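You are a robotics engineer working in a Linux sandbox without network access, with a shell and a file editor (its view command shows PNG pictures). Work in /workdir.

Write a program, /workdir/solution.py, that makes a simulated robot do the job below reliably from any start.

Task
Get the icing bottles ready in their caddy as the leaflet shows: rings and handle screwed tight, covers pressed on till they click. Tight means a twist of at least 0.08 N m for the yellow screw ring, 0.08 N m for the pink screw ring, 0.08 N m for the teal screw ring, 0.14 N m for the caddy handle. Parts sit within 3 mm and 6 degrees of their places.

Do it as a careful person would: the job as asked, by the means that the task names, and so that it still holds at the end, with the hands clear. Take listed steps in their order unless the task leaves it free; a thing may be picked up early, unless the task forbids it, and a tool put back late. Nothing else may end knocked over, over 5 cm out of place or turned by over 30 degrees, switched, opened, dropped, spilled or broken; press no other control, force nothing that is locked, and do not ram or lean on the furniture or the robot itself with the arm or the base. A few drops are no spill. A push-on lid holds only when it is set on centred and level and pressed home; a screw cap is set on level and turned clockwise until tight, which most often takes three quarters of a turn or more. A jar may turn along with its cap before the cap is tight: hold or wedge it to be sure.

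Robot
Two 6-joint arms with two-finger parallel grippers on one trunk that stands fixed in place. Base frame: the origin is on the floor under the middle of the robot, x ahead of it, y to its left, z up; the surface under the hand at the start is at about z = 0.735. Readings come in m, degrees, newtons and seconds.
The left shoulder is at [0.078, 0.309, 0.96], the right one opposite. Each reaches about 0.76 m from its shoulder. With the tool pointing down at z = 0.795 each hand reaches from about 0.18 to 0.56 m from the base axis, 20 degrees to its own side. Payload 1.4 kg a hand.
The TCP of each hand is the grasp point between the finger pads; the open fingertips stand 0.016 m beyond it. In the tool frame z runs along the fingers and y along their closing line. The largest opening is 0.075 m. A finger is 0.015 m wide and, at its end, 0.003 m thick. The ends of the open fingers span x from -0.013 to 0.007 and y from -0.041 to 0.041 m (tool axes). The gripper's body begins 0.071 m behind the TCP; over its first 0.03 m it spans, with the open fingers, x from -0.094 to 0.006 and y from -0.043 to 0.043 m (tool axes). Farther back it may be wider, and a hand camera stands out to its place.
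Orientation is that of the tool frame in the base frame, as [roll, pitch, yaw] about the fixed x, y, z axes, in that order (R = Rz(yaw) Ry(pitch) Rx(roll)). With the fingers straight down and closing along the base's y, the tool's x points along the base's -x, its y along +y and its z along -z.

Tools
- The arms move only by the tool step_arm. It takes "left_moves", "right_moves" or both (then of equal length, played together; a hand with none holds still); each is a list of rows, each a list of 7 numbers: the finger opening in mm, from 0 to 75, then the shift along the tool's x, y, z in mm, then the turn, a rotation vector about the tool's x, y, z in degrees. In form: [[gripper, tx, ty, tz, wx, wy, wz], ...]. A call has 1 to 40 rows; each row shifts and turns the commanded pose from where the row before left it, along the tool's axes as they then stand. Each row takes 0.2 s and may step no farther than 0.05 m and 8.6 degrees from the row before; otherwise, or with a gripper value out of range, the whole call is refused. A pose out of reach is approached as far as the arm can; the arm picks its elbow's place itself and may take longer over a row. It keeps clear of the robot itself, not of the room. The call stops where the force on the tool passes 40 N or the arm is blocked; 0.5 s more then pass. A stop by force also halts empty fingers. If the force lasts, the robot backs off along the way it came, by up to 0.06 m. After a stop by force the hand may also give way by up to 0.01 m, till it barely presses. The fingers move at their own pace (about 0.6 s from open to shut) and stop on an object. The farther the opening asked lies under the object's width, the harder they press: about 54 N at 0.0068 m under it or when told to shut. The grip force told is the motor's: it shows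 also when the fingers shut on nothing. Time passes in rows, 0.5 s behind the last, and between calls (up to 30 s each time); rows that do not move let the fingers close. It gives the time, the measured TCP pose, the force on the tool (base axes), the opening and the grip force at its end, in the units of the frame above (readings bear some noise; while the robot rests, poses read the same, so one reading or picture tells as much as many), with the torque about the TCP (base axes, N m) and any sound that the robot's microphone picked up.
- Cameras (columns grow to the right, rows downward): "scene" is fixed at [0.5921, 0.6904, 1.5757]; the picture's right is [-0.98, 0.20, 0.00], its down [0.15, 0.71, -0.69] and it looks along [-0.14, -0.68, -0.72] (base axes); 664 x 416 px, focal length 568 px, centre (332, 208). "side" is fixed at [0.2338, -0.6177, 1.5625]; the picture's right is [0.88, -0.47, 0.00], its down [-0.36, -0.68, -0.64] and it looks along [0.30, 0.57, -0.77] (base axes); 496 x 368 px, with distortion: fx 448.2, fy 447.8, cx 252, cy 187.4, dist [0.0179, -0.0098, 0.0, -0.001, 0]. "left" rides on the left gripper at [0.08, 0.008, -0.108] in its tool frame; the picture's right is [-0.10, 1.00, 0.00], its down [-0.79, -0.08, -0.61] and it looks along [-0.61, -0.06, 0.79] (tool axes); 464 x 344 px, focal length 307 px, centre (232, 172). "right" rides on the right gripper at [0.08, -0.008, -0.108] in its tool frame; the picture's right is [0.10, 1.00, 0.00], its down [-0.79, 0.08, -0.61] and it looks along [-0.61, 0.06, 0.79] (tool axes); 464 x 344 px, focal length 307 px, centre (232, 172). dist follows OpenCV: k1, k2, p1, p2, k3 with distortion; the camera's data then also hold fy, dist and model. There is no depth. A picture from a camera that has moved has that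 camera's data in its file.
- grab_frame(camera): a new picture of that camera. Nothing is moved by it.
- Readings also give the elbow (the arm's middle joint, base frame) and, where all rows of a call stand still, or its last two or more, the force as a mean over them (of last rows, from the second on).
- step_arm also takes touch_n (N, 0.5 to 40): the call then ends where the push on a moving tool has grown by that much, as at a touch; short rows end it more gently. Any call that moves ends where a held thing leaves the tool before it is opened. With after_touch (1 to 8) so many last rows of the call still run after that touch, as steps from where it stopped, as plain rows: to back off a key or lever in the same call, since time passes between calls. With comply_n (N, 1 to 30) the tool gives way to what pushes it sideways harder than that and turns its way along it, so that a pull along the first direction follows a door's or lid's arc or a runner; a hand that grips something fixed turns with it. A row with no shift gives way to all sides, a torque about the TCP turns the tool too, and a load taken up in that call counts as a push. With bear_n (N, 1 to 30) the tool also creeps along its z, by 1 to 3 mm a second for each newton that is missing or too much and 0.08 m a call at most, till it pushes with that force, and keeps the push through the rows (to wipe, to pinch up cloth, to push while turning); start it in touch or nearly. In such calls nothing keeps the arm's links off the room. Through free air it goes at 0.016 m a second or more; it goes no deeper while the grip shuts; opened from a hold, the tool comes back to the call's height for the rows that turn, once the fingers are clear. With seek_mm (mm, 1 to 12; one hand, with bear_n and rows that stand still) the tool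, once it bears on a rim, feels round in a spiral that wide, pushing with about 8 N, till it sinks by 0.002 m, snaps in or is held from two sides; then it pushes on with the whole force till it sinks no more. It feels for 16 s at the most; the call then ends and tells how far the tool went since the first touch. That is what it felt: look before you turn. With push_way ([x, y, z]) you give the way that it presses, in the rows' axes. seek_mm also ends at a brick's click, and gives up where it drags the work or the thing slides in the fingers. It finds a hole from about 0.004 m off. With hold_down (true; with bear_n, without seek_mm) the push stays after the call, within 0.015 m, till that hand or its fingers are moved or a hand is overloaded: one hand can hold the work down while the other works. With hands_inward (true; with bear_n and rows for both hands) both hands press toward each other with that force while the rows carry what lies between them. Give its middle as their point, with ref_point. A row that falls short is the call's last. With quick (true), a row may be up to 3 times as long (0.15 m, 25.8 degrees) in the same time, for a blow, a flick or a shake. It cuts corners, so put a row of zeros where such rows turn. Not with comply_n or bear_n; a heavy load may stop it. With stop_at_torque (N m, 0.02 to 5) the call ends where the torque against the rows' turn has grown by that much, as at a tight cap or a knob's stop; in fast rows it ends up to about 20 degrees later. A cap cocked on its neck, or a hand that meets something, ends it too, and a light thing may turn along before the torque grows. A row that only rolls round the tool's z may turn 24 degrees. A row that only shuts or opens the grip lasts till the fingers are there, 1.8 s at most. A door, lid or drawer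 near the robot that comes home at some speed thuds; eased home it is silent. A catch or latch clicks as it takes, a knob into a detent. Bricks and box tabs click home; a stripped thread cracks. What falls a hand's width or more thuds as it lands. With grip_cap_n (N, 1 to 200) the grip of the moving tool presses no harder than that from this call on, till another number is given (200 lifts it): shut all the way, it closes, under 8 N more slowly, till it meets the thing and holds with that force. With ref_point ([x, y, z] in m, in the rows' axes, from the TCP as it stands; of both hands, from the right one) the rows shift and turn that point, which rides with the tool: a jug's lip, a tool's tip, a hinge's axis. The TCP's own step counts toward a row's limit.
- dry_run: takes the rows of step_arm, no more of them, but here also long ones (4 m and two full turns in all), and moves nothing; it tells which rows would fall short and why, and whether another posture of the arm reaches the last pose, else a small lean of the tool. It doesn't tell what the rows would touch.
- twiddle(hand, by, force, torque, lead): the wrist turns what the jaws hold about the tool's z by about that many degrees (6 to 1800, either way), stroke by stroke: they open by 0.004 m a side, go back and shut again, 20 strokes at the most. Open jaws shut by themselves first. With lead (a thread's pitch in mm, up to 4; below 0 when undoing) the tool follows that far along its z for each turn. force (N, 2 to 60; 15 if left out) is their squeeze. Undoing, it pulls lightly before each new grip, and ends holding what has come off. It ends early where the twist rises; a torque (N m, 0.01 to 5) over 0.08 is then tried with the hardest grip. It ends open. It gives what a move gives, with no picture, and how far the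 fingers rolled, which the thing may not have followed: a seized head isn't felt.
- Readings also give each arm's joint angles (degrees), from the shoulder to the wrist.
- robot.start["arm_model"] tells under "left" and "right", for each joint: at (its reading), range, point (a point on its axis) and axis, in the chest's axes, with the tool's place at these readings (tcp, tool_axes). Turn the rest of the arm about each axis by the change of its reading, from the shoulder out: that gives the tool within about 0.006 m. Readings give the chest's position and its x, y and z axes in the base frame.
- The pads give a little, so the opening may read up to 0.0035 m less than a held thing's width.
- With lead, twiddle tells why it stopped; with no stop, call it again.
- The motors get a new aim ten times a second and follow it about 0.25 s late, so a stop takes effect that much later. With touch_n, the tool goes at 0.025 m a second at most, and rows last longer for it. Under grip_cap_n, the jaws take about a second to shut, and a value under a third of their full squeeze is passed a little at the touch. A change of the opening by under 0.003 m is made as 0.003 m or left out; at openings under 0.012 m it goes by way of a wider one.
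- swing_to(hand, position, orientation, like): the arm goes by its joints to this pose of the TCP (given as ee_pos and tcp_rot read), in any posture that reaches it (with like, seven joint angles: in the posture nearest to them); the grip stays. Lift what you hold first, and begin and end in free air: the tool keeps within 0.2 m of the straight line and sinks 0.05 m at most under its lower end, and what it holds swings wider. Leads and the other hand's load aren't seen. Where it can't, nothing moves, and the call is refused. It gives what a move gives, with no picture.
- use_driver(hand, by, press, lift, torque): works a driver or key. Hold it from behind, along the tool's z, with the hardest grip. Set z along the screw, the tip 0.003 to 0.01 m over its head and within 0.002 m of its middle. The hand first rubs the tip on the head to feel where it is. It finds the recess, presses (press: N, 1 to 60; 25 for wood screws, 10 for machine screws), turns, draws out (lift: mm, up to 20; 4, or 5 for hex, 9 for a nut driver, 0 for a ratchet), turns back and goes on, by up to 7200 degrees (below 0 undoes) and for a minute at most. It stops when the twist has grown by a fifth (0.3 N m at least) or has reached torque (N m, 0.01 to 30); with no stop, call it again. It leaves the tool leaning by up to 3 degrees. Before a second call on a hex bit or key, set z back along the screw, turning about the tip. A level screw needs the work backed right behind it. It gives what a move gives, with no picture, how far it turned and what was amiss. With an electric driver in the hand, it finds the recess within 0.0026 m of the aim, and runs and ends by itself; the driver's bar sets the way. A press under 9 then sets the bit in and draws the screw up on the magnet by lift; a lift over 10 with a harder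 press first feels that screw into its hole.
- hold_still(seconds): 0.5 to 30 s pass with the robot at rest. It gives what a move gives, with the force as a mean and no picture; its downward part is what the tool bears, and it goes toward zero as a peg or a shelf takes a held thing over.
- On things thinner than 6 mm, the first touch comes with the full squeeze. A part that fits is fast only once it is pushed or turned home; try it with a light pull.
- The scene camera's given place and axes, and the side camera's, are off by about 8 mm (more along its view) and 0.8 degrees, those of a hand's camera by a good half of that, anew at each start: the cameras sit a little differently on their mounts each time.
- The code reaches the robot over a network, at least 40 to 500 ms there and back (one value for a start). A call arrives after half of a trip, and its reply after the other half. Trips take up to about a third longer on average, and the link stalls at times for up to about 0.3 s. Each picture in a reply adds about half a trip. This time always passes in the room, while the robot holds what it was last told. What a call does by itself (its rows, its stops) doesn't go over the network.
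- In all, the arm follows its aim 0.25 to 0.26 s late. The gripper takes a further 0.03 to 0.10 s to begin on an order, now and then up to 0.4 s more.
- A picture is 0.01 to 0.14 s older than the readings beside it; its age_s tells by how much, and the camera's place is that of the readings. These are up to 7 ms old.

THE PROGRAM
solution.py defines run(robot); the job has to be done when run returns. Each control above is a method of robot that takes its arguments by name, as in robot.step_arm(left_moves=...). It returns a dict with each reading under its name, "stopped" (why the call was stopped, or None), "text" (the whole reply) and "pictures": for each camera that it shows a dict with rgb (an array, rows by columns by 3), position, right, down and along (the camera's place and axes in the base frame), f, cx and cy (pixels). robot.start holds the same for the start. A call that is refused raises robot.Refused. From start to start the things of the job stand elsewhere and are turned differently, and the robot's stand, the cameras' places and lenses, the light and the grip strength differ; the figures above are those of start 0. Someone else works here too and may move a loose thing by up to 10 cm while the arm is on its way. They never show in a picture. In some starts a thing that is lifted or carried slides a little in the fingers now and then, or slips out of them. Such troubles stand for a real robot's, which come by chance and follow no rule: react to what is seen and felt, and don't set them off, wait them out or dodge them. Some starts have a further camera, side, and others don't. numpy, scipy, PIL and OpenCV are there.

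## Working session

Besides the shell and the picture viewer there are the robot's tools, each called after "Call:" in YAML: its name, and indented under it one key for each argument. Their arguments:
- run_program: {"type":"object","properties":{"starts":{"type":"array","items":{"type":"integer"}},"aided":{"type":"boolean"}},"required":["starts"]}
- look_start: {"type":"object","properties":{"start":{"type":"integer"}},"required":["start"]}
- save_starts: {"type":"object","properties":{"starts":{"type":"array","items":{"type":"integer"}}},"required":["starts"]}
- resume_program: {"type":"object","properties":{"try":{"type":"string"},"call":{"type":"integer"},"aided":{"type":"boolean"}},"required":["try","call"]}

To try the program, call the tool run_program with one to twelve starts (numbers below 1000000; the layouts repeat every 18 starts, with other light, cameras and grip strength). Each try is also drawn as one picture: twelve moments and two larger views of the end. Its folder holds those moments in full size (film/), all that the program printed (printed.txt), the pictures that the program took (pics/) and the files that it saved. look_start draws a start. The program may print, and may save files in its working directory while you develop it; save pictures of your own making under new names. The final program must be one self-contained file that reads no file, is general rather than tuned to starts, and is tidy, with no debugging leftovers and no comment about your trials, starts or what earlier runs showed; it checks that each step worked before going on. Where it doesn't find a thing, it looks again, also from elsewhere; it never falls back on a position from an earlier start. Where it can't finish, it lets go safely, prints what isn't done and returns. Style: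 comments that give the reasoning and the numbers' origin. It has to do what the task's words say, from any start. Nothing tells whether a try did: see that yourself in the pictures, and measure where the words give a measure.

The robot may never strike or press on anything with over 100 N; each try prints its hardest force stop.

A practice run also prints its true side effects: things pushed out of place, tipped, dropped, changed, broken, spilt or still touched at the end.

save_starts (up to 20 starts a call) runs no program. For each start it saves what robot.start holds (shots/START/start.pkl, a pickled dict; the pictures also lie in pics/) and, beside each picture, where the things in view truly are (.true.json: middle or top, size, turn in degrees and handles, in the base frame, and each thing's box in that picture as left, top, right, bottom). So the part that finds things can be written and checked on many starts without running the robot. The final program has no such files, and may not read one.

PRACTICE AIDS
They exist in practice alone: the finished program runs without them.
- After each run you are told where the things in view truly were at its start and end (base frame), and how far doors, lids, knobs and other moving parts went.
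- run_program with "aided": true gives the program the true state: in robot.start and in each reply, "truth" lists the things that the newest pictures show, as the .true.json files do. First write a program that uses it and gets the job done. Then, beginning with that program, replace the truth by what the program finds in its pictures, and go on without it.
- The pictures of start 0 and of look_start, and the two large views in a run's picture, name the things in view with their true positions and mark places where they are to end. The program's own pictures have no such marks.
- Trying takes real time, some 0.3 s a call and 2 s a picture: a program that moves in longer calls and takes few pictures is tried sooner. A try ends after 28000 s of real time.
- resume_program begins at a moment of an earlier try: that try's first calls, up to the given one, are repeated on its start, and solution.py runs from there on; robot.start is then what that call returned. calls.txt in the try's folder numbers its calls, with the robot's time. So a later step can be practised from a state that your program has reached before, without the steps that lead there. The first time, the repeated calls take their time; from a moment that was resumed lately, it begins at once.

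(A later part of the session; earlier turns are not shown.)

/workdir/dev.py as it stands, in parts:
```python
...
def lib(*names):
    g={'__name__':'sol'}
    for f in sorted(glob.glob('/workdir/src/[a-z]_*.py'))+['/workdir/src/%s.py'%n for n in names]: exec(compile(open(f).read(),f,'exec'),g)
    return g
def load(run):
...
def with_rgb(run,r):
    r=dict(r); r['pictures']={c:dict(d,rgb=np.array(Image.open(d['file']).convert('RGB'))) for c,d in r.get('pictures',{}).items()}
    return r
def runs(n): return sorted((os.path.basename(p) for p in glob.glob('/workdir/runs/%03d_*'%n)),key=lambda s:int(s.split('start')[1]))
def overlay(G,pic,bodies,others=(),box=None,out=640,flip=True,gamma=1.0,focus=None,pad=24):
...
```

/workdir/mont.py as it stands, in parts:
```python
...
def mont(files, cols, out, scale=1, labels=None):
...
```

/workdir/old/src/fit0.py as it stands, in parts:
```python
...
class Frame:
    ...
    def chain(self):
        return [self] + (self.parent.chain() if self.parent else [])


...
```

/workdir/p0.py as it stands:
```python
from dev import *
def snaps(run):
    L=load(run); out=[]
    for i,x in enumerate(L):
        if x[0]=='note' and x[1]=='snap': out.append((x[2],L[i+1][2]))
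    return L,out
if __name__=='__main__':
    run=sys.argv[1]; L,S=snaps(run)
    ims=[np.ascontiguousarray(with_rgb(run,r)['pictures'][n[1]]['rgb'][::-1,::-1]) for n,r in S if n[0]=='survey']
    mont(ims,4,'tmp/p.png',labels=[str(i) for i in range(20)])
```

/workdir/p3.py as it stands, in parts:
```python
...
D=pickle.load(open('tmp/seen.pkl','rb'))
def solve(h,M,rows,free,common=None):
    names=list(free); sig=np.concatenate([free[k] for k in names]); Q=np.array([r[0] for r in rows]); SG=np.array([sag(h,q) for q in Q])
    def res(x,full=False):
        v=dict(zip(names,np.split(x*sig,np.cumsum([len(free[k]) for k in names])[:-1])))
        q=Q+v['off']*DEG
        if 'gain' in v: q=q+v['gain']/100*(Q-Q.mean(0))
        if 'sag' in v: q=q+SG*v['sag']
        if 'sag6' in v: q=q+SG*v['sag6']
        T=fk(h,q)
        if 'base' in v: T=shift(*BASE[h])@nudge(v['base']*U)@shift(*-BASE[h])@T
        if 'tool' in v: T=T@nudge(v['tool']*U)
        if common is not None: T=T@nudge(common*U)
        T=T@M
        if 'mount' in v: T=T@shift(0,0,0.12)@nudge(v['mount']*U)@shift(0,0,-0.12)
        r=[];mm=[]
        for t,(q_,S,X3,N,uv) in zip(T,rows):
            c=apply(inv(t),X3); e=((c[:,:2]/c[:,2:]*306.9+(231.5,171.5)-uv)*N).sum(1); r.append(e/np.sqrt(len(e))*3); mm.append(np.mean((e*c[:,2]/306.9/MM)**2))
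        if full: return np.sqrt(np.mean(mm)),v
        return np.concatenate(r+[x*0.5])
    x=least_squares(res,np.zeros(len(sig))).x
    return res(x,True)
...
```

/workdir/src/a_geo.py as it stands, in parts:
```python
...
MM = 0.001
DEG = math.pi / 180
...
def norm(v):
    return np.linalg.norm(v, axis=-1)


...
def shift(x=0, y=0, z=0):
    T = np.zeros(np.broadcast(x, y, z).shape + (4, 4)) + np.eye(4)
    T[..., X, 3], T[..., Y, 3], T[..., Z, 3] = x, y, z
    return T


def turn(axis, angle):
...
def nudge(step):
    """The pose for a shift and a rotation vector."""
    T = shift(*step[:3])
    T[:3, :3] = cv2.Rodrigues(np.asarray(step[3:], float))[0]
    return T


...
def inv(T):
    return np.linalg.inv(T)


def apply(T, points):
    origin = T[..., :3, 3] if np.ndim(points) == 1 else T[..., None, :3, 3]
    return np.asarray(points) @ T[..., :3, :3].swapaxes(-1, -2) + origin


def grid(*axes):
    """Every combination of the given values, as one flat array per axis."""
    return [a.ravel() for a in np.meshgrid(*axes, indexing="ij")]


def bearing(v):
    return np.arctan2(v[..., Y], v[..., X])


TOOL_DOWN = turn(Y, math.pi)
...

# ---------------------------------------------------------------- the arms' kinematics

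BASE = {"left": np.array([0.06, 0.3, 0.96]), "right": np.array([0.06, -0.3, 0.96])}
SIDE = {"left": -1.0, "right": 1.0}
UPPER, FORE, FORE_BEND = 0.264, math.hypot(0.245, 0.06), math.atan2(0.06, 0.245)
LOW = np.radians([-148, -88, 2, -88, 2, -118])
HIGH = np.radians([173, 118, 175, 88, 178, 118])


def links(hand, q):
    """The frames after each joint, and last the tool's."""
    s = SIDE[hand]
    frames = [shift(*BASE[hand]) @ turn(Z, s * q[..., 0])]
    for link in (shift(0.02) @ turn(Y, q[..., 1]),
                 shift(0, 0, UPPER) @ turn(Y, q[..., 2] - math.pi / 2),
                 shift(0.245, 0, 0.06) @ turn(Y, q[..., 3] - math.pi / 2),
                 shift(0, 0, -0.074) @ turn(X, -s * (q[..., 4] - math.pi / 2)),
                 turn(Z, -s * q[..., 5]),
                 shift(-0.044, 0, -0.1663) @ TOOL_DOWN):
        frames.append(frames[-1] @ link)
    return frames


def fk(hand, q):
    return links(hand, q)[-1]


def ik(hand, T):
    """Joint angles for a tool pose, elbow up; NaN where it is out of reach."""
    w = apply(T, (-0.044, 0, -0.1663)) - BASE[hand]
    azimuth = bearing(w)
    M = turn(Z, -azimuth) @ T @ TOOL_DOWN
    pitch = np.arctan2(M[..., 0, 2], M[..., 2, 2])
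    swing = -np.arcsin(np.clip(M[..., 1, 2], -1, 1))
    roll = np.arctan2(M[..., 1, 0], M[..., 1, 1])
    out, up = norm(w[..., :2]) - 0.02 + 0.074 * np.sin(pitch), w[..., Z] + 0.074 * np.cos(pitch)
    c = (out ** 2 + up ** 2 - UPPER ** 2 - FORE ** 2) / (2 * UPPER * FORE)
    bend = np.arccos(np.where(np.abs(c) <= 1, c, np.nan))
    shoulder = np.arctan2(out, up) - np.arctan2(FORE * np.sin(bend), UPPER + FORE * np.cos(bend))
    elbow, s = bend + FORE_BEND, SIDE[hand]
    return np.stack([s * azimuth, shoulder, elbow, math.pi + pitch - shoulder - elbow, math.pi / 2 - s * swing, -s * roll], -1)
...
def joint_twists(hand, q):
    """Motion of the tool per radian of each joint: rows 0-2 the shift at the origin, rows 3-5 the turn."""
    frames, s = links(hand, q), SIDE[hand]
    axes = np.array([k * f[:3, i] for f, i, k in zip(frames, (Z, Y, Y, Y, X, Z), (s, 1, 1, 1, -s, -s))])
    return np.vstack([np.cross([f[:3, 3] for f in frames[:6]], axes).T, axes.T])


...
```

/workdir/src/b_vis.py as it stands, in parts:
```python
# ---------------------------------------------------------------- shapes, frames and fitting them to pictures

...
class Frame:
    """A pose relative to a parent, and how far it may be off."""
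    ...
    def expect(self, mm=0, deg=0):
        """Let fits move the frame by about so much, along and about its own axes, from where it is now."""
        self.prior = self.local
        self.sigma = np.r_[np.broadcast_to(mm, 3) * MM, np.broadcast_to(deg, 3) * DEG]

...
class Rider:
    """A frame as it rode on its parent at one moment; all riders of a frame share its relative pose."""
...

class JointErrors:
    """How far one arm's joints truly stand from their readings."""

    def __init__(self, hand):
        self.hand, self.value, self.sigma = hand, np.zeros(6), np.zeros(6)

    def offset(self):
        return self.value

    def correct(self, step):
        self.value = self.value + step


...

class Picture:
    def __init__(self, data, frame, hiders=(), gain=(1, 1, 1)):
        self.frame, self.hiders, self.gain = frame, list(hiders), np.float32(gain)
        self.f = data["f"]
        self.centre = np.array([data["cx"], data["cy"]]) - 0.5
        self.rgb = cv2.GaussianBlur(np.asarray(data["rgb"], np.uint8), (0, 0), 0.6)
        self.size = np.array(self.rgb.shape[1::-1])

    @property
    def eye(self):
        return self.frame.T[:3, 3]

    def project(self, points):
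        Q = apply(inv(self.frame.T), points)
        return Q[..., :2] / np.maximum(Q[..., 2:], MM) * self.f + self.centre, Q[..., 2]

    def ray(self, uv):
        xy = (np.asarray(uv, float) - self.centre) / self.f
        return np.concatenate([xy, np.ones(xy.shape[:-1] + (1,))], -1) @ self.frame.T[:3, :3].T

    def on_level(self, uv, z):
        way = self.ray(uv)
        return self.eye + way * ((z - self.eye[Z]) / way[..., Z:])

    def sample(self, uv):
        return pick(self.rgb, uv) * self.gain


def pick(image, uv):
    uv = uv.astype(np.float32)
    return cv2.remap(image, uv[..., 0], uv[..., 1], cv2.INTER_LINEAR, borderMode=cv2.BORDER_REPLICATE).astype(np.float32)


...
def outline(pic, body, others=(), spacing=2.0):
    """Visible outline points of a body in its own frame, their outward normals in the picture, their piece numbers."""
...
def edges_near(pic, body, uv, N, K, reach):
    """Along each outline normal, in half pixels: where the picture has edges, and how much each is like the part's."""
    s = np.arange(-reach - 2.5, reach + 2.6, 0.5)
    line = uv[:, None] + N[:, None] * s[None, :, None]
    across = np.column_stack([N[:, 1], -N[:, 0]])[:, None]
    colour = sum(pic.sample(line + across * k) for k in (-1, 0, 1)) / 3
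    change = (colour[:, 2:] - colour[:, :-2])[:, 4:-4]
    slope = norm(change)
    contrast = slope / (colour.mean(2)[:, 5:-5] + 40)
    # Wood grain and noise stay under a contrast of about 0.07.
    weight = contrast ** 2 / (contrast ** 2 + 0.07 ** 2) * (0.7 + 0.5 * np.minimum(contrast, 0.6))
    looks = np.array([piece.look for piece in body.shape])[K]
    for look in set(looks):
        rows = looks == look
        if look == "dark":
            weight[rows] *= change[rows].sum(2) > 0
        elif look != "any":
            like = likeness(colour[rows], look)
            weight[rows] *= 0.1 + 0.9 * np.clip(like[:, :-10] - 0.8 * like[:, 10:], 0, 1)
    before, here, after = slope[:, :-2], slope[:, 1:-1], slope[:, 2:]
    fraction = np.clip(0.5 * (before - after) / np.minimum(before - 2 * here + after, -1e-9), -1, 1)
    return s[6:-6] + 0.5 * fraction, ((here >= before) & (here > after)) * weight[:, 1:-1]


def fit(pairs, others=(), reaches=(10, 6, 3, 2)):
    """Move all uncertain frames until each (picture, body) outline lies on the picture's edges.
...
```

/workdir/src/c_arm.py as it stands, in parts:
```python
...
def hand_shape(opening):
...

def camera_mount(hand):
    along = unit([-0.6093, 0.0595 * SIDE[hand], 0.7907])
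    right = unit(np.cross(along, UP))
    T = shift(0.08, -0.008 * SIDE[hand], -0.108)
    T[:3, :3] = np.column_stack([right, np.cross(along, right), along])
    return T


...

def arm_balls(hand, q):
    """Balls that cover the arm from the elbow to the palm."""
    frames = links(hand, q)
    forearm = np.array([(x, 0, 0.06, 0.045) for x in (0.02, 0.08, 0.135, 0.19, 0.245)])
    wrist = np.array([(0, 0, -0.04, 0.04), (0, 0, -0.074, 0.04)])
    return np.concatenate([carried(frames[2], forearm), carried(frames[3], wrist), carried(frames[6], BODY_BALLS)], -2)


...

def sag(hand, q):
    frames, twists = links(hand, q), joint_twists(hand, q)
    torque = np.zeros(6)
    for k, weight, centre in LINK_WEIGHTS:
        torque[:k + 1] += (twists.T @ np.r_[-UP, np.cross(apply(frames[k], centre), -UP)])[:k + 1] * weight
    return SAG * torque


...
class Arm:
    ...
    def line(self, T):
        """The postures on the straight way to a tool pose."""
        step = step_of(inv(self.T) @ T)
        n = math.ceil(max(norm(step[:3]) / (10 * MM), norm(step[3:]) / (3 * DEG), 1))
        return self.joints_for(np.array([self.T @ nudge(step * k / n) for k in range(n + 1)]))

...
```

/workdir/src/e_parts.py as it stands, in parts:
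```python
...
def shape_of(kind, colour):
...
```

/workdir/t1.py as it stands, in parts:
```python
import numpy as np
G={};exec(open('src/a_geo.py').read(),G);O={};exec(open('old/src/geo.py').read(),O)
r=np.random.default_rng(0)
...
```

```bash
cd /workdir; cat > p4.py <<'E'
exec(open('p3.py').read().split("for name,free in")[0])
R=[]
for run,h,M,rows in D:
    r,v=solve(h,M,rows,dict(off=off*2,base=np.array([20,20,10,.3,.3,.01])))
    st=load(run)[0][2]; q0=np.radians(np.delete(st[h+'_joint angles'],2))
    def err(q): return (shift(*BASE[h])@nudge(v['base']*U)@shift(*-BASE[h])@fk(h,q+v['off']*DEG+sag(h,q)))[:3,3]-fk(h,q)[:3,3]
    R.append((h,v,q0,err))
    print(run[9:],h[0],round(r,2),(err(q0)/MM).round(1),fk(h,q0)[:3,3])
for h in BASE:
    def res(q): return np.concatenate([(lambda v: (shift(*BASE[h])@nudge(v['base']*U)@shift(*-BASE[h])@fk(h,q+v['off']*DEG+sag(h,q)))[:3,3]-fk(h,q)[:3,3])(v) for hh,v,_,_ in R if hh==h])/MM
    s=least_squares(res,np.radians([0,30,90,60,90,0])); print(h,(s.x/DEG).round(0),fk(h,s.x)[:3,3],s.fun.reshape(-1,3).std(0),s.fun.reshape(-1,3).mean(0))
E
python3 p4.py
```

```text
0 l 0.66 [ -2.9 -10.9   0.2] [0.281 0.434 1.   ]
0 r 0.61 [-0.7 -1.1  0.4] [ 0.301 -0.141  1.009]
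2 l 0.44 [-1.2  1.3  0.7] [0.355 0.177 0.959]
2 r 0.52 [-3.9 -1.6  1.6] [ 0.262 -0.464  1.014]
4 l 0.44 [-1.2  0.7 -0.2] [0.296 0.401 0.956]
4 r 0.38 [-2.   2.7  0.9] [ 0.294 -0.266  1.005]
5 l 0.56 [-0.1  1.8  0.1] [0.301 0.141 0.958]
5 r 0.49 [-4.2  3.1 -0.3] [ 0.269 -0.45   0.998]
6 l 0.48 [-0.4 -0.9  0.9] [0.342 0.2   0.959]
6 r 0.51 [-0.7 -7.4 -0.5] [ 0.311 -0.124  0.959]
9 l 0.68 [-2.   4.9  0.9] [0.297 0.153 0.998]
9 r 0.41 [-1.3 -2.4 -0.2] [ 0.309 -0.123  0.96 ]
11 l 0.48 [-0.   3.3  1.1] [0.258 0.09  1.02 ]
11 r 0.5 [-0.7  2.1  1.5] [ 0.303 -0.14   0.989]
12 l 0.65 [-4.5 -3.9 -0.4] [0.271 0.048 0.961]
12 r 0.41 [-1.2 -2.   0.4] [ 0.33  -0.287  1.004]
14 l 0.44 [0.4 2.6 0.7] [0.317 0.238 0.994]
14 r 0.35 [-5.4  5.7 -0.9] [ 0.291 -0.411  0.954]
15 l 0.48 [-4.5 -4.  -0.5] [0.272 0.04  0.96 ]
15 r 0.52 [7.7 2.2 2.7] [ 0.215 -0.512  1.019]
16 l 0.86 [-3.2 -2.   2.7] [0.262 0.458 0.981]
16 r 0.4 [1.  3.8 0.9] [ 0.34  -0.195  0.958]
17 l 0.4 [ 1.3  4.1 -2.9] [0.273 0.025 0.962]
17 r 0.58 [ 6.1 -2.2  1.1] [ 0.323 -0.34   0.959]
left [ 9. 26. 69. 87. 89. 12.] [0.386 0.234 0.995] [1.004 0.82  0.702] [-0.266  0.976  0.502]
right [  4.  29.  57.  98.  64. -37.] [ 0.391 -0.224  1.033] [1.777 1.278 1.386] [-0.618 -1.086  0.401]
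```

```bash
cd /workdir; cat > p4.py <<'E'
exec(open('p3.py').read().split("def solve")[0])
from scipy.sparse import lil_matrix
U=np.repeat([MM,DEG],3)
pre=[]
for run,h,M,rows in D:
    Q=np.array([r[0] for r in rows]); idx=np.concatenate([np.full(len(r[2]),i) for i,r in enumerate(rows)])
    pre.append((h,M,Q,np.array([sag(h,q) for q in Q]),idx,np.vstack([r[2] for r in rows]),np.vstack([r[3] for r in rows]),np.vstack([r[4] for r in rows])))
q0=np.radians([7,27,65,90,90,0])
sig=np.array([1,1,1,2.5,2.5,2.5, .3,.3,.6,.2,.2,.2, .7,.7,.7])
def one(p,c,x,full=False):
    h,M,Q,SG,idx,X3,N,uv=p; v=x*sig; s=-SIDE[h]; mir=np.array([1,s,1,s,1,s])
    qn=q0+c[:6]*5*DEG; e=fk(h,qn+v[:6]*DEG)[:3,3]-fk(h,qn)[:3,3]
    q=Q+v[:6]*DEG+SG*np.r_[0,c[6:9],0,0]*0.5
    T=shift(*(BASE[h]-e+v[12:]*MM))@nudge(c[9:15]*mir*U*(2,2,2,.3,.3,0))@shift(*-BASE[h])@fk(h,q)@nudge(c[15:21]*U*(2,2,2,0,.3,0))@M@shift(0,0,0.12)@nudge(v[6:12]*U)@shift(0,0,-0.12)
    I=inv(T)[idx]; cc=np.einsum('nij,nj->ni',I[:,:3,:3],X3)+I[:,:3,3]; e=((cc[:,:2]/cc[:,2:]*306.9+(231.5,171.5)-uv)*N).sum(1)
    if full: return np.sqrt(np.mean((e*cc[:,2]/306.9/MM)**2))
    return np.r_[e/np.sqrt(len(e)/7)*3,x*0.7]
c=np.zeros(21); Xs=np.zeros((len(pre),len(sig)))
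for it in range(7):
    H=np.eye(21)*0.25; g=-c*0.25; keep=[]
    for p,x in zip(pre,Xs):
        r=one(p,c,x); A=np.array([(one(p,c+d*1e-3,x)-r)/1e-3 for d in np.eye(21)]).T; B=np.array([(one(p,c,x+d*1e-3)-r)/1e-3 for d in np.eye(len(sig))]).T
        Bi=np.linalg.pinv(B); Ap=A-B@(Bi@A); H+=Ap.T@Ap; g-=Ap.T@r; keep.append((Bi@r,Bi@A))
    dc=np.linalg.solve(H,g); c+=dc
    for x,(a,b) in zip(Xs,keep): x-=a+b@dc
print(np.round([one(p,c,x,True) for p,x in zip(pre,Xs)],2))
sd=np.sqrt(np.diag(np.linalg.inv(H)))*0.7
print('qn',(q0/DEG+c[:6]*5).round(1),(sd[:6]*5).round(1),fk('left',q0+c[:6]*5*DEG)[:3]); print('sag',c[6:9]*.5,sd[6:9]*.5,'base',c[9:15]*(2,2,2,.3,.3,0),sd[9:15]*(2,2,2,.3,.3,0),'tool',c[15:]*(2,2,2,0,.3,0),sd[15:]*(2,2,2,0,.3,0))
V=Xs*sig; print(V[::2].mean(0).round(2),V[1::2].mean(0).round(2),V.std(0).round(2),sep='\n')
E
python3 p4.py
```

```text
[0.5  0.51 0.41 0.41 0.37 0.34 0.37 0.5  0.49 0.49 0.39 0.39 0.4  0.36 0.42 0.28 0.32 0.31 0.47 0.39 0.81 0.41 0.35 0.49]
qn [ 2.1 25.8 67.2 87.  85.8  3.3] [1.5 3.7 5.1 4.2 2.6 6.1] [[-1.    -0.021 -0.002  0.398]
 [-0.021  0.997 -0.073  0.273]
 [ 0.004 -0.073 -0.997  1.005]]
sag [-0.452 -0.865 -0.742] [0.113 0.223 0.169] base [-0.841  0.776 -2.78   0.229 -0.681  0.   ] [0.704 0.387 1.268 0.09  0.118 0.   ] tool [-0.009  0.157 -0.223  0.    -0.124  0.   ] [0.312 0.17  0.555 0.    0.087 0.   ]
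[-0.15 -0.28  0.03  0.67 -0.8   0.89 -0.01 -0.01  0.15 -0.01 -0.04 -0.04 -0.02 -0.14 -0.05]
[-0.1  -0.15  0.05  0.72 -0.4  -0.33  0.01  0.01 -0.15  0.    0.03  0.    0.01 -0.14  0.04]
[0.43 0.32 0.84 1.56 1.18 2.27 0.08 0.07 0.33 0.07 0.08 0.05 0.15 0.38 0.28]
```

```bash
cd /workdir; cp -r src old/src2
python3 - <<'E'
s=open('src/a_geo.py').read()
s=s[:s.index("# ---------------------------------------------------------------- the arms' kinematics")]
s+='''# ---------------------------------------------------------------- the arms' kinematics

# Link sizes and joint ranges as robot.start["arm_model"] gives them.
UPPER, FORE, FORE_BEND = 0.264, math.hypot(0.245, 0.06), math.atan2(0.06, 0.245)
LOW = np.radians([-148, -88, 2, -88, 2, -118])
HIGH = np.radians([173, 118, 175, 88, 178, 118])
TURRET, SHOULDER, ELBOW, PITCH, SWING, ROLL = range(6)


class Chain:
    """An arm's six joints. side is 1 for the right arm and -1 for the left."""

    def __init__(self, side):
        self.side, self.base, self.zero = side, shift(0.06, -0.3 * side, 0.96), np.zeros(6)

    def links(self, q):
        """The frames after each joint, and last the tool's."""
        s, q = self.side, q + self.zero
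        frames = [self.base @ turn(Z, s * q[..., 0])]
        for link in (shift(0.02) @ turn(Y, q[..., 1]),
                     shift(0, 0, UPPER) @ turn(Y, q[..., 2] - math.pi / 2),
                     shift(0.245, 0, 0.06) @ turn(Y, q[..., 3] - math.pi / 2),
                     shift(0, 0, -0.074) @ turn(X, -s * (q[..., 4] - math.pi / 2)),
                     turn(Z, -s * q[..., 5]),
                     shift(-0.044, 0, -0.1663) @ TOOL_DOWN):
            frames.append(frames[-1] @ link)
        return frames

    def fk(self, q):
        return self.links(q)[-1]

    def ik(self, T):
        """Joint angles for a tool pose, elbow up; NaN where it is out of reach."""
        T = inv(self.base) @ T
        w = apply(T, (-0.044, 0, -0.1663))
        azimuth = bearing(w)
        M = turn(Z, -azimuth) @ T @ TOOL_DOWN
        pitch = np.arctan2(M[..., 0, 2], M[..., 2, 2])
        swing = -np.arcsin(np.clip(M[..., 1, 2], -1, 1))
        roll = np.arctan2(M[..., 1, 0], M[..., 1, 1])
        out, up = norm(w[..., :2]) - 0.02 + 0.074 * np.sin(pitch), w[..., Z] + 0.074 * np.cos(pitch)
        c = (out ** 2 + up ** 2 - UPPER ** 2 - FORE ** 2) / (2 * UPPER * FORE)
        bend = np.arccos(np.where(np.abs(c) <= 1, c, np.nan))
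        shoulder = np.arctan2(out, up) - np.arctan2(FORE * np.sin(bend), UPPER + FORE * np.cos(bend))
        elbow, s = bend + FORE_BEND, self.side
        q = [s * azimuth, shoulder, elbow, math.pi + pitch - shoulder - elbow, math.pi / 2 - s * swing, -s * roll]
        return np.stack(q, -1) - self.zero

    def twists(self, q):
        """Motion of the tool per radian of each joint: rows 0-2 the shift at the origin, rows 3-5 the turn."""
        frames, s = self.links(q), self.side
        axes = np.array([k * f[:3, i] for f, i, k in zip(frames, (Z, Y, Y, Y, X, Z), (s, 1, 1, 1, -s, -s))])
        return np.vstack([np.cross([f[:3, 3] for f in frames[:6]], axes).T, axes.T])

    def jacobian(self, q, point):
        """Shift of a point that rides on the tool (rows 0-2) and turn (rows 3-5), per radian of each joint."""
        twists = self.twists(q)
        return np.vstack([twists[:3] + np.cross(twists[3:].T, point).T, twists[3:]])


def joint_room(q):
    """How far the nearest joint is from its limit, or the elbow from straight (rad); below 0 if out of reach."""
    room = np.minimum(np.minimum(q - LOW, HIGH - q).min(-1), (q[..., ELBOW] - FORE_BEND - 8 * DEG) / 2)
    return np.nan_to_num(room, nan=-1.0)


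'''
open('src/a_geo.py','w').write(s)
s=open('src/b_vis.py').read()
a=s.index('class JointErrors:'); b=s.index('class Picture:')
s=s[:a]+'''class TrueChain(Chain):
    """An arm as it truly stands: each joint is some degrees off its reading, by an amount that fits can find.

    Pictures of known places show the tool's position to be read rightly in one posture, with the hand pointing down
    ahead of the shoulder, whatever these amounts are. So they come with a shift of the whole arm that cancels them there.
    """

    def __init__(self, side):
        super().__init__(side)
        self.plain, self.sigma = Chain(side), np.zeros(6)
        self.gauge = shift(0.4, -0.28 * side, 1.0) @ TOOL_DOWN
        self.gauge_q = self.plain.ik(self.gauge)
        self.correct(np.zeros(6))

    def offset(self):
        return self.zero

    def correct(self, step):
        self.zero = self.zero + step
        error = self.plain.fk(self.gauge_q + self.zero)[:3, 3] - self.gauge[:3, 3]
        self.base = shift(*-error) @ self.plain.base @ nudge(STAND_GIVE * (1, -self.side, 1, -self.side, 1, 1))
        self.base_shift = -self.plain.jacobian(self.gauge_q, self.gauge[:3, 3]) * np.repeat([1, 0], 3)[:, None]


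STAND_GIVE = np.array([-0.8 * MM, 0.8 * MM, -2.8 * MM, 0.23 * DEG, -0.68 * DEG, 0])


class Posture:
    """The tool's pose at given joint angles; it can be a frame's parent."""

    def __init__(self, chain, q):
        self.chain, self.q, self.zero = chain, q, None

    @property
    def T(self):
        if self.zero is not self.chain.zero:
            self.zero, self.tool = self.chain.zero, self.chain.fk(self.q)
        return self.tool

    def unknowns(self):
        return [(self.chain, self.chain.twists(self.q) + self.chain.base_shift)] if self.chain.sigma.any() else []


'''+s[b:]
open('src/b_vis.py','w').write(s)
s=open('src/c_arm.py').read()
s=s.replace("def camera_mount(hand):","def camera_mount(side):").replace("SIDE[hand]","side")
s=s.replace("def arm_balls(hand, q):","def arm_balls(chain, q):").replace("frames = links(hand, q)","frames = chain.links(q)")
s=s.replace("def sag(hand, q):\n    frames, twists = links(hand, q), joint_twists(hand, q)","def sag(chain, q):\n    frames, twists = chain.links(q), chain.twists(q)")
open('src/c_arm.py','w').write(s)
E
cat > p1.py <<'E'
from p0 import *
import time
G=lib('spy'); globals().update({k:v for k,v in G.items() if not k.startswith('__') and k not in('load','runs')})
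SIDES={'left':-1,'right':1}; U=np.repeat([MM,DEG],3)
if 'likeness' not in G: G['likeness']=lambda c,look: 1/(1+(c.mean(-1)/110)**4)
def old_sag(ch,q):
    keep=G['SAG']; G['SAG']=np.radians([0,0.07,0.15,0.45,0,0]); s=sag(ch,q); G['SAG']=keep; return s
def pictures(run):
    """survey and caddy pictures of run 006 with uncalibrated chains and finger-fitted mounts"""
    L,S=snaps(run); out={}
    for h,side in SIDES.items():
        mine=[(n,with_rgb(run,r)['pictures'][h],r) for n,r in S if n[1]==h]
        cam=Frame(camera_mount(side),mm=(3,3,6),deg=0.4); hand=Frame(np.eye(4),None,hand_shape(0.075))
        pairs=[(Picture(d,cam),hand) for d in (mine[0][1],with_rgb(run,L[0][2])['pictures'][h])]
        fit(pairs,reaches=(30,20,12,8,5,3,2)); cam.expect()
        ch=TrueChain(side); pics=[]
        for n,d,r in mine[1:]:
            q=n[2]-old_sag(ch.plain,n[2])+sag(ch.plain,n[2])
            tool=Frame(np.eye(4),Posture(ch,q),hand_shape(0)); p=Picture(d,Rider(cam,tool),[tool]); p.tag=n[0]; p.tool=tool; pics.append(p)
        out[h]=(ch,cam,pairs,pics)
    return L,out
E
sed -i 's/^SAG = .*/SAG = np.radians([0, 0.04, 0.02, 0.12, 0, 0])/' src/c_arm.py
cat > p2.py <<'E'
from p1 import *
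ims=[]
def coarse(pic,body,R=45):
    P,N,K=outline(pic,body,spacing=4); uv=pic.project(apply(body.T,P))[0]
    L=np.log(pic.rgb.astype('f4')+25); g=[cv2.GaussianBlur(cv2.Sobel(L,cv2.CV_32F,*d)/8,(0,0),1.2) for d in((1,0),(0,1))]
    sh=np.column_stack(grid(*[np.arange(-R,R+1,1.5)]*2)); q=uv[None]+sh[:,None]
    e=norm(pick(g[0],q)*N[:,:1]+pick(g[1],q)*N[:,1:]); return sh[np.minimum(e,0.06).sum(1).argmax()]
def truth_parts(tr):
    out=[]
    for t in tr:
        w=t['name'].split(); kind={'caddy':'caddy','bottle':'bottle','nozzle':'nozzle','ring':'ring','cover':'cover','handle':'handle','brush':'brush'}.get(w[-1])
        if w[0]=='white' or not kind: continue
        c=np.array(t['centre']); T=shift(c[0],c[1],t['foot_top_z'][0])@turn(Z,t['yaw']*DEG)
        f=Frame(T,None,shape_of(kind,w[0])); f.kind=kind; f.colour=w[0] if kind in('bottle','ring') else None; f.centre=c; f.t=t; out.append(f)
    return out
def calibrated(run):
    L,out=pictures(run); parts=truth_parts(L[0][2]['truth']); caddy=[p for p in parts if p.kind=='caddy'][0]; info=[]
    for h,(ch,cam,pairs,pics) in out.items():
        P=[p for p in pics if p.tag=='caddy']; ch.sigma=np.radians([.6,.5,.9,1.8,1.5,2.5])
        sh=[coarse(P[k],caddy) for k in range(len(P))]; info.append(np.abs(sh).max())
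        c=caddy.T[:3,3]; want=[p.project(c)[0]+s for p,s in zip(P,sh)]
        from scipy.optimize import least_squares
        def res(x):
            ch.correct(x*ch.sigma-ch.zero); return np.r_[np.concatenate([(p.project(c)[0]-w)/3 for p,w in zip(P,want)]),x]
        res(least_squares(res,np.zeros(6),loss='soft_l1').x)
        for p in P: p.tool.expect(0.6,0.1)
        cam.expect(2,0.4)
        sup=fit([(p,caddy) for p in P]+pairs,reaches=(10,6,3,2)); cam.expect(); ch.sigma=np.zeros(6)
        info+=[(ch.zero/DEG).round(1),np.sqrt(np.mean([(p.tool.offset()/U)**2 for p in P],0))[:3].round(2)]
    return L,out,parts,info
if __name__=='__main__':
    for run in runs(6):
        L,out,parts,info=calibrated(run); print(run[9:],*info)
        if run in('006_start0','006_start16'):
            for h,(ch,cam,pairs,pics) in out.items():
                for p in (pics[2],pics[3],pics[4]): ims.append(overlay(G,p,[q for q in parts if q.kind not in('cover','handle')],out=620))
    mont(ims[:3]+ims[9:],3,'tmp/p.png')
E
python3 p2.py
```

```text
0 21.0 [-0.9  0.   0.4  3.4 -2.  -1.7] [0.36 0.29 0.36] 6.0 [-0.  -0.2  0.8  0.1  0.1  3.2] [0.34 0.33 0.27]
2 4.5 [-0.2  0.2  0.3  0.5 -0.9 -0.8] [0.25 0.27 0.28] 6.0 [ 0.  -0.   0.2 -1.1 -0.1  0.4] [0.26 0.3  0.19]
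4 4.5 [ 0.3 -0.4  0.   0.3  1.2 -1.9] [0.21 0.26 0.15] 7.5 [-0.7  0.1 -0.3  0.8 -2.1  2. ] [0.23 0.21 0.08]
5 9.0 [ 0.2 -0.4  0.1  1.1 -0.2  4.5] [0.33 0.32 0.29] 10.5 [ 0.4 -1.1  0.1  2.6 -0.1 -0.8] [0.43 0.15 0.24]
6 6.0 [ 0.  -0.4  0.2 -1.2  0.1 -0.1] [0.43 0.24 0.4 ] 18.0 [-0.  -0.5 -0.1  3.8 -0.7 -0.7] [0.45 0.32 0.26]
9 13.5 [-0.5 -0.2  0.2  1.6 -2.7  2.2] [0.43 0.3  0.22] 6.0 [ 0.3 -0.3  0.6  0.4  0.3  2.3] [0.25 0.25 0.19]
11 10.5 [-0.6  0.   0.3  1.  -2.4  3. ] [0.21 0.33 0.15] 4.5 [-0.   0.  -0.  -0.4  0.6 -5.3] [0.31 0.21 0.26]
12 16.5 [-0.5 -0.3 -0.9 -1.  -2.3  3. ] [0.23 0.34 0.2 ] 4.5 [ 0.3 -0.4  0.3  0.5  0.7 -2.3] [0.27 0.15 0.25]
14 4.5 [ 0.4  0.1 -0.7  1.3  0.1  1.3] [0.25 0.24 0.14] 13.5 [-0.1 -0.5  0.8  2.3 -0.5 -0.3] [0.28 0.15 0.18]
15 19.5 [ 0.4 -0.3 -1.1 -1.5 -0.6  1.3] [0.33 0.26 0.29] 10.5 [ 0.5 -0.3  0.3  1.6  0.6  0.6] [0.24 0.23 0.32]
16 6.0 [ 0.  -0.4  1.   0.2  0.8 -2.9] [0.63 0.44 0.29] 27.0 [ 0.1  0.5 -1.8 -3.3 -1.3 -1.4] [0.27 0.31 0.14]
17 9.0 [-0.2  0.1  0.4  0.6 -0.4  3.5] [0.28 0.29 0.19] 9.0 [-0.7 -0.4  0.7  0.9 -2.1 -0.4] [0.32 0.28 0.31]
```

View /workdir/tmp/p.png

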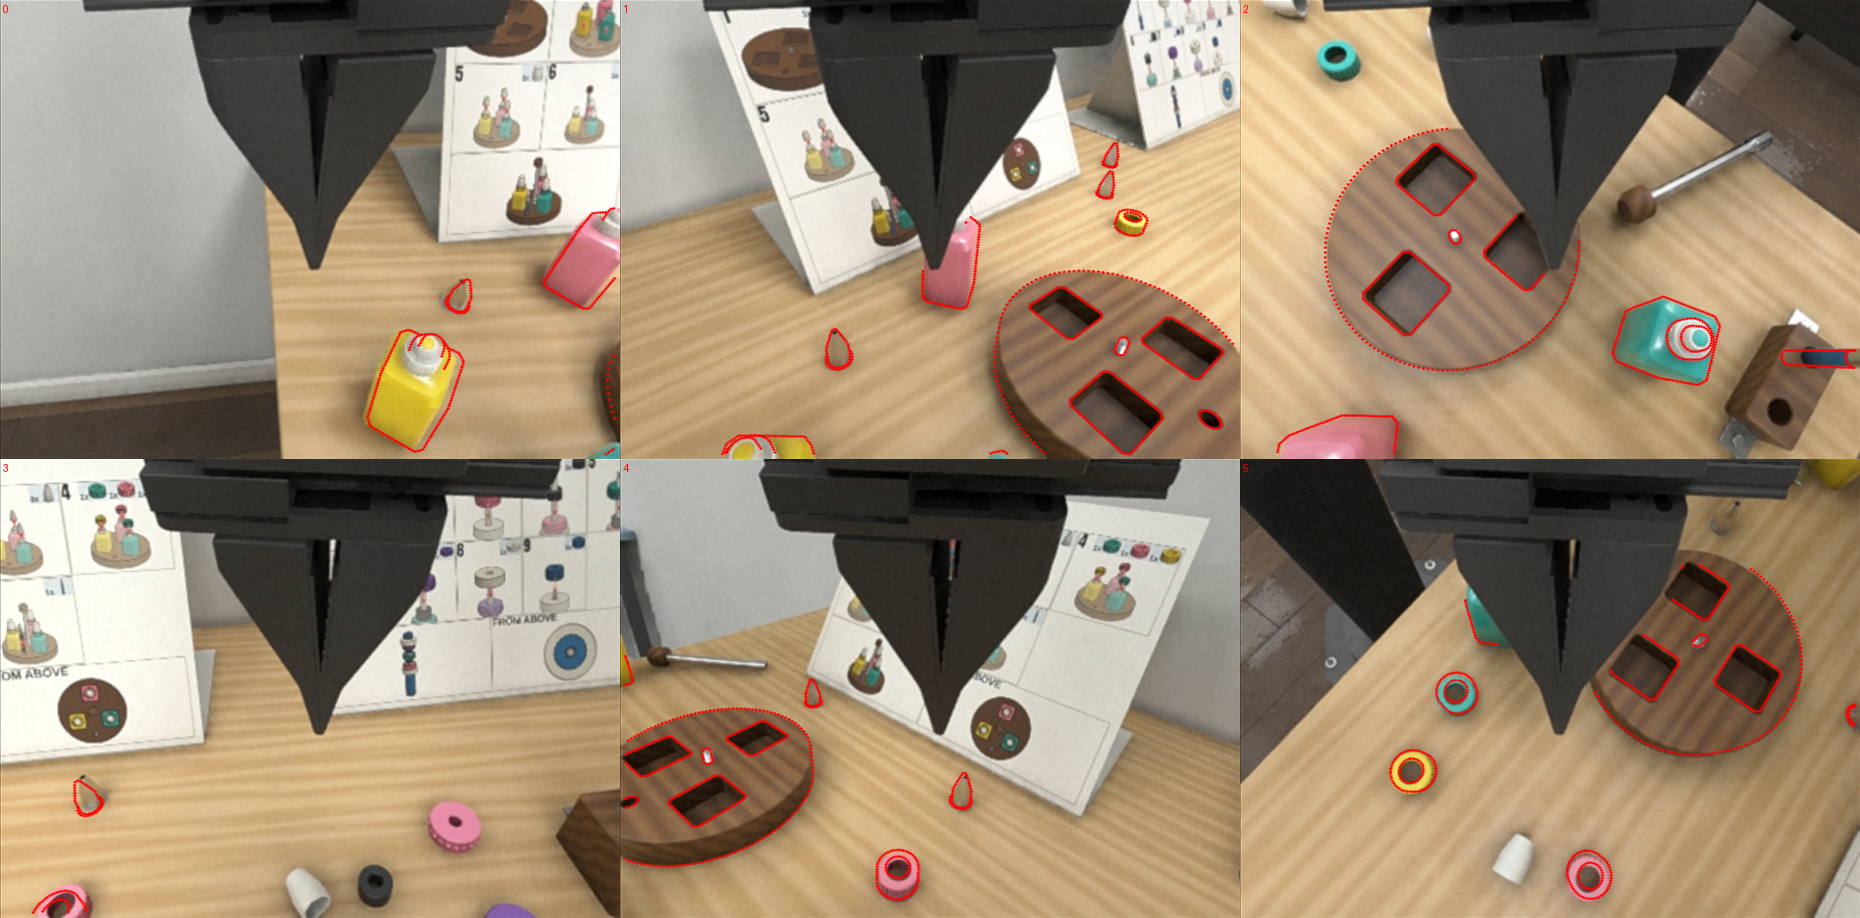

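```bash
cd /workdir; cat > p3.py <<'E'
from p2 import *
D=[]
for run in runs(6):
    L,out,parts,info=calibrated(run); S=snaps(run)[1]
    use=[q for q in parts if q.kind in('caddy','bottle','ring','nozzle')]
    for h,(ch,cam,pairs,pics) in out.items():
        recs=[(n,r) for n,r in S if n[1]==h][1:]; rows=[]; line=[]
        for p,(n,r) in zip(pics,recs):
            d=r['pictures'][h]; T=shift(*d['position']); T[:3,:3]=np.column_stack([d['right'],d['down'],d['along']])
            qpic=ch.plain.ik(T@inv(camera_mount(ch.side))); qn=n[2]-old_sag(ch.plain,n[2])
            p.tool.local=np.eye(4); p.tool.expect(3,1)
            sup=fit([(p,q) for q in use],others=use,reaches=(10,6,3,2))
            X3=[];NN=[];UV=[]
            for q,s in zip(use,sup):
                if len(s)>10 and s.mean()>0.12:
                    Pn,N,K=outline(p,q,use,spacing=6); x=apply(q.T,Pn); X3.append(x); NN.append(N); UV.append(p.project(x)[0])
            if not X3: continue
            X3,NN,UV=map(np.vstack,(X3,NN,UV)); p.tool.local=np.eye(4); e=((p.project(X3)[0]-UV)*NN).sum(1)
            rows.append((qn,qpic,X3,NN,UV,p.tag)); line.append('%.1f/%.1f'%(np.sqrt(np.mean(e**2)),np.abs(qpic-qn).max()/DEG))
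        D.append((run,h,cam.local,rows)); print(run[9:],h[0],*line)
pickle.dump(D,open('tmp/seen2.pkl','wb'))
E
python3 p3.py; python3 -c "
from p0 import *
L,S=snaps('006_start0'); print({k:v for k,v in S[3][1].items() if k not in('truth','text')})"
```

```text
0 l 2.0/0.3 4.2/0.6 0.3/0.3 0.8/0.2 1.9/0.2 0.8/0.3 0.3/0.3 0.5/0.4 0.8/0.6 0.6/0.3 0.2/0.3 0.5/0.4
0 r 3.4/0.3 1.9/0.4 1.6/0.5 0.4/0.3 1.4/0.4 2.4/0.2 0.6/0.3 0.4/0.4 0.6/0.4 0.2/0.3 0.8/0.4 0.6/0.4 0.7/0.2
2 l 1.8/0.3 0.2/0.3 1.2/0.3 2.1/0.4 0.8/0.2 0.4/0.2 0.5/0.4 0.3/0.3 0.4/0.3 0.2/0.3 0.3/0.5
2 r 3.6/0.3 2.5/0.6 1.6/0.7 0.8/0.3 1.3/0.7 2.8/0.3 0.5/0.5 0.5/0.3 0.7/0.4 0.4/0.3 0.7/0.2 0.3/0.7 0.5/0.8
4 l 1.1/0.8 0.5/0.3 0.8/0.2 2.4/0.2 0.5/0.3 0.5/0.2 0.5/0.3 0.5/0.4 0.5/0.4 0.4/0.7 0.9/0.1
4 r 2.5/0.3 1.8/0.3 1.3/0.9 0.3/0.3 1.7/0.2 2.1/0.3 0.6/0.3 0.6/0.3 0.9/0.1 0.4/0.4 0.4/0.1 0.4/0.3 0.6/0.3
5 l 2.3/0.3 1.9/1.0 0.4/0.5 0.7/0.3 2.2/0.2 0.6/0.6 0.6/0.2 0.6/0.2 0.3/0.3 0.5/0.3 0.4/0.5 0.5/0.2
5 r 3.1/0.4 2.7/0.3 2.2/1.3 0.8/0.5 2.2/0.3 3.2/0.2 0.8/0.6 0.4/0.5 0.6/0.4 0.6/0.5 0.9/1.0 0.4/0.4 0.3/0.6
6 l 2.7/0.6 2.1/0.4 2.0/0.5 0.3/0.6 0.4/0.5 2.0/0.5 0.4/0.4 0.7/0.6 1.2/0.8 0.5/0.6 0.2/0.5 0.9/0.3 1.0/0.6
6 r 2.6/0.4 1.4/0.4 0.9/0.3 0.7/0.4 1.2/0.9 2.5/0.4 0.9/0.3 0.5/0.3 0.8/0.7 0.4/0.7 0.5/0.4 0.6/0.3 0.6/0.2
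9 l 2.4/0.2 1.0/0.3 0.2/0.3 1.8/0.3 0.3/0.2 0.5/0.3 0.5/0.3 0.3/0.4 0.7/0.4 0.9/0.2 0.5/0.3
9 r 2.2/0.6 1.8/0.7 0.6/0.4 1.8/1.0 3.0/0.5 0.3/0.8 0.4/0.3 0.4/0.4 0.6/0.3 0.8/0.7 0.6/1.1 0.4/0.4
11 l 4.0/0.3 1.4/0.5 2.5/1.3 0.9/0.4 0.7/0.8 2.4/0.4 0.4/0.4 0.4/0.4 0.7/0.8 0.5/0.4 0.5/0.5 0.4/0.4 1.3/0.5
11 r 1.2/0.5 2.7/1.7 0.4/0.7 1.8/0.6 2.0/0.4 0.9/0.6 0.5/0.3 0.7/0.5 0.4/0.7 0.3/0.4 0.5/1.3 0.4/0.3
12 l 1.3/0.2 1.3/0.2 2.2/0.2 0.5/0.2 0.2/0.2 0.7/0.3 0.8/0.2 0.8/0.2 0.3/0.1 0.5/0.3
12 r 2.2/0.3 1.3/0.3 2.8/0.9 0.7/0.4 1.2/0.3 2.1/0.1 0.3/0.3 0.2/0.2 0.5/0.5 0.4/0.2 0.3/0.5 0.6/0.5 0.3/0.4
14 l 1.5/0.2 1.4/0.1 1.2/0.3 0.4/0.2 0.6/0.3 1.7/0.3 0.6/0.2 0.3/0.4 0.4/0.3 0.6/0.3 0.4/0.3 0.7/0.3 0.5/0.2
14 r 0.4/0.4 1.0/0.9 3.5/0.4 0.6/0.4 0.5/0.3 0.3/0.4 0.7/0.3 0.4/0.4 0.6/0.3 0.4/0.9
15 l 0.5/0.2 1.6/0.2 2.8/0.2 0.5/0.2 0.8/0.2 0.4/0.3 0.3/0.3 0.6/0.5 0.3/0.4 0.5/0.3
15 r 2.7/0.3 1.3/0.5 2.1/1.3 0.7/0.6 1.2/0.4 3.2/0.2 0.4/0.8 0.5/0.3 0.5/0.3 0.6/0.2 0.9/0.3 0.6/0.6 0.6/0.6
16 l 2.1/1.0 0.3/0.4 0.9/0.3 2.4/0.2 2.1/0.9 0.5/0.3 0.5/0.5 0.7/0.4 0.6/0.4 0.5/0.3 0.4/0.7
16 r 2.6/0.4 4.1/1.4 0.8/0.7 1.4/0.8 3.7/0.4 0.2/0.5 0.2/0.4 0.5/0.8 0.6/1.5 0.9/1.8 0.6/0.5 0.5/1.2
17 l 1.8/1.3 0.8/0.4 0.7/0.3 2.3/0.2 0.5/0.3 0.9/0.6 0.7/0.5 0.3/0.2 0.3/0.2 0.3/0.6 0.4/0.4
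17 r 3.6/0.4 1.8/0.4 0.8/0.6 0.4/0.4 2.3/0.4 1.0/0.4 0.8/0.6 0.5/0.6 0.9/0.3 0.5/0.3 0.5/0.5 0.7/1.3
{'stopped': None, 'taken': '', 'pictures': {'left': {'position': array([0.415, 0.378, 1.058]), 'right': array([0.096, 0.995, 0.015]), 'down': array([ 0.65 , -0.075,  0.756]), 'along': array([ 0.754, -0.063, -0.654]), 'f': 306.9, 'cx': 232.0, 'cy': 172.0, 'age_s': 0.038, 'file': '/workdir/runs/006_start0/pics/015_left.png'}}, 'cpu': 0.461784261, 'n': 12}
```

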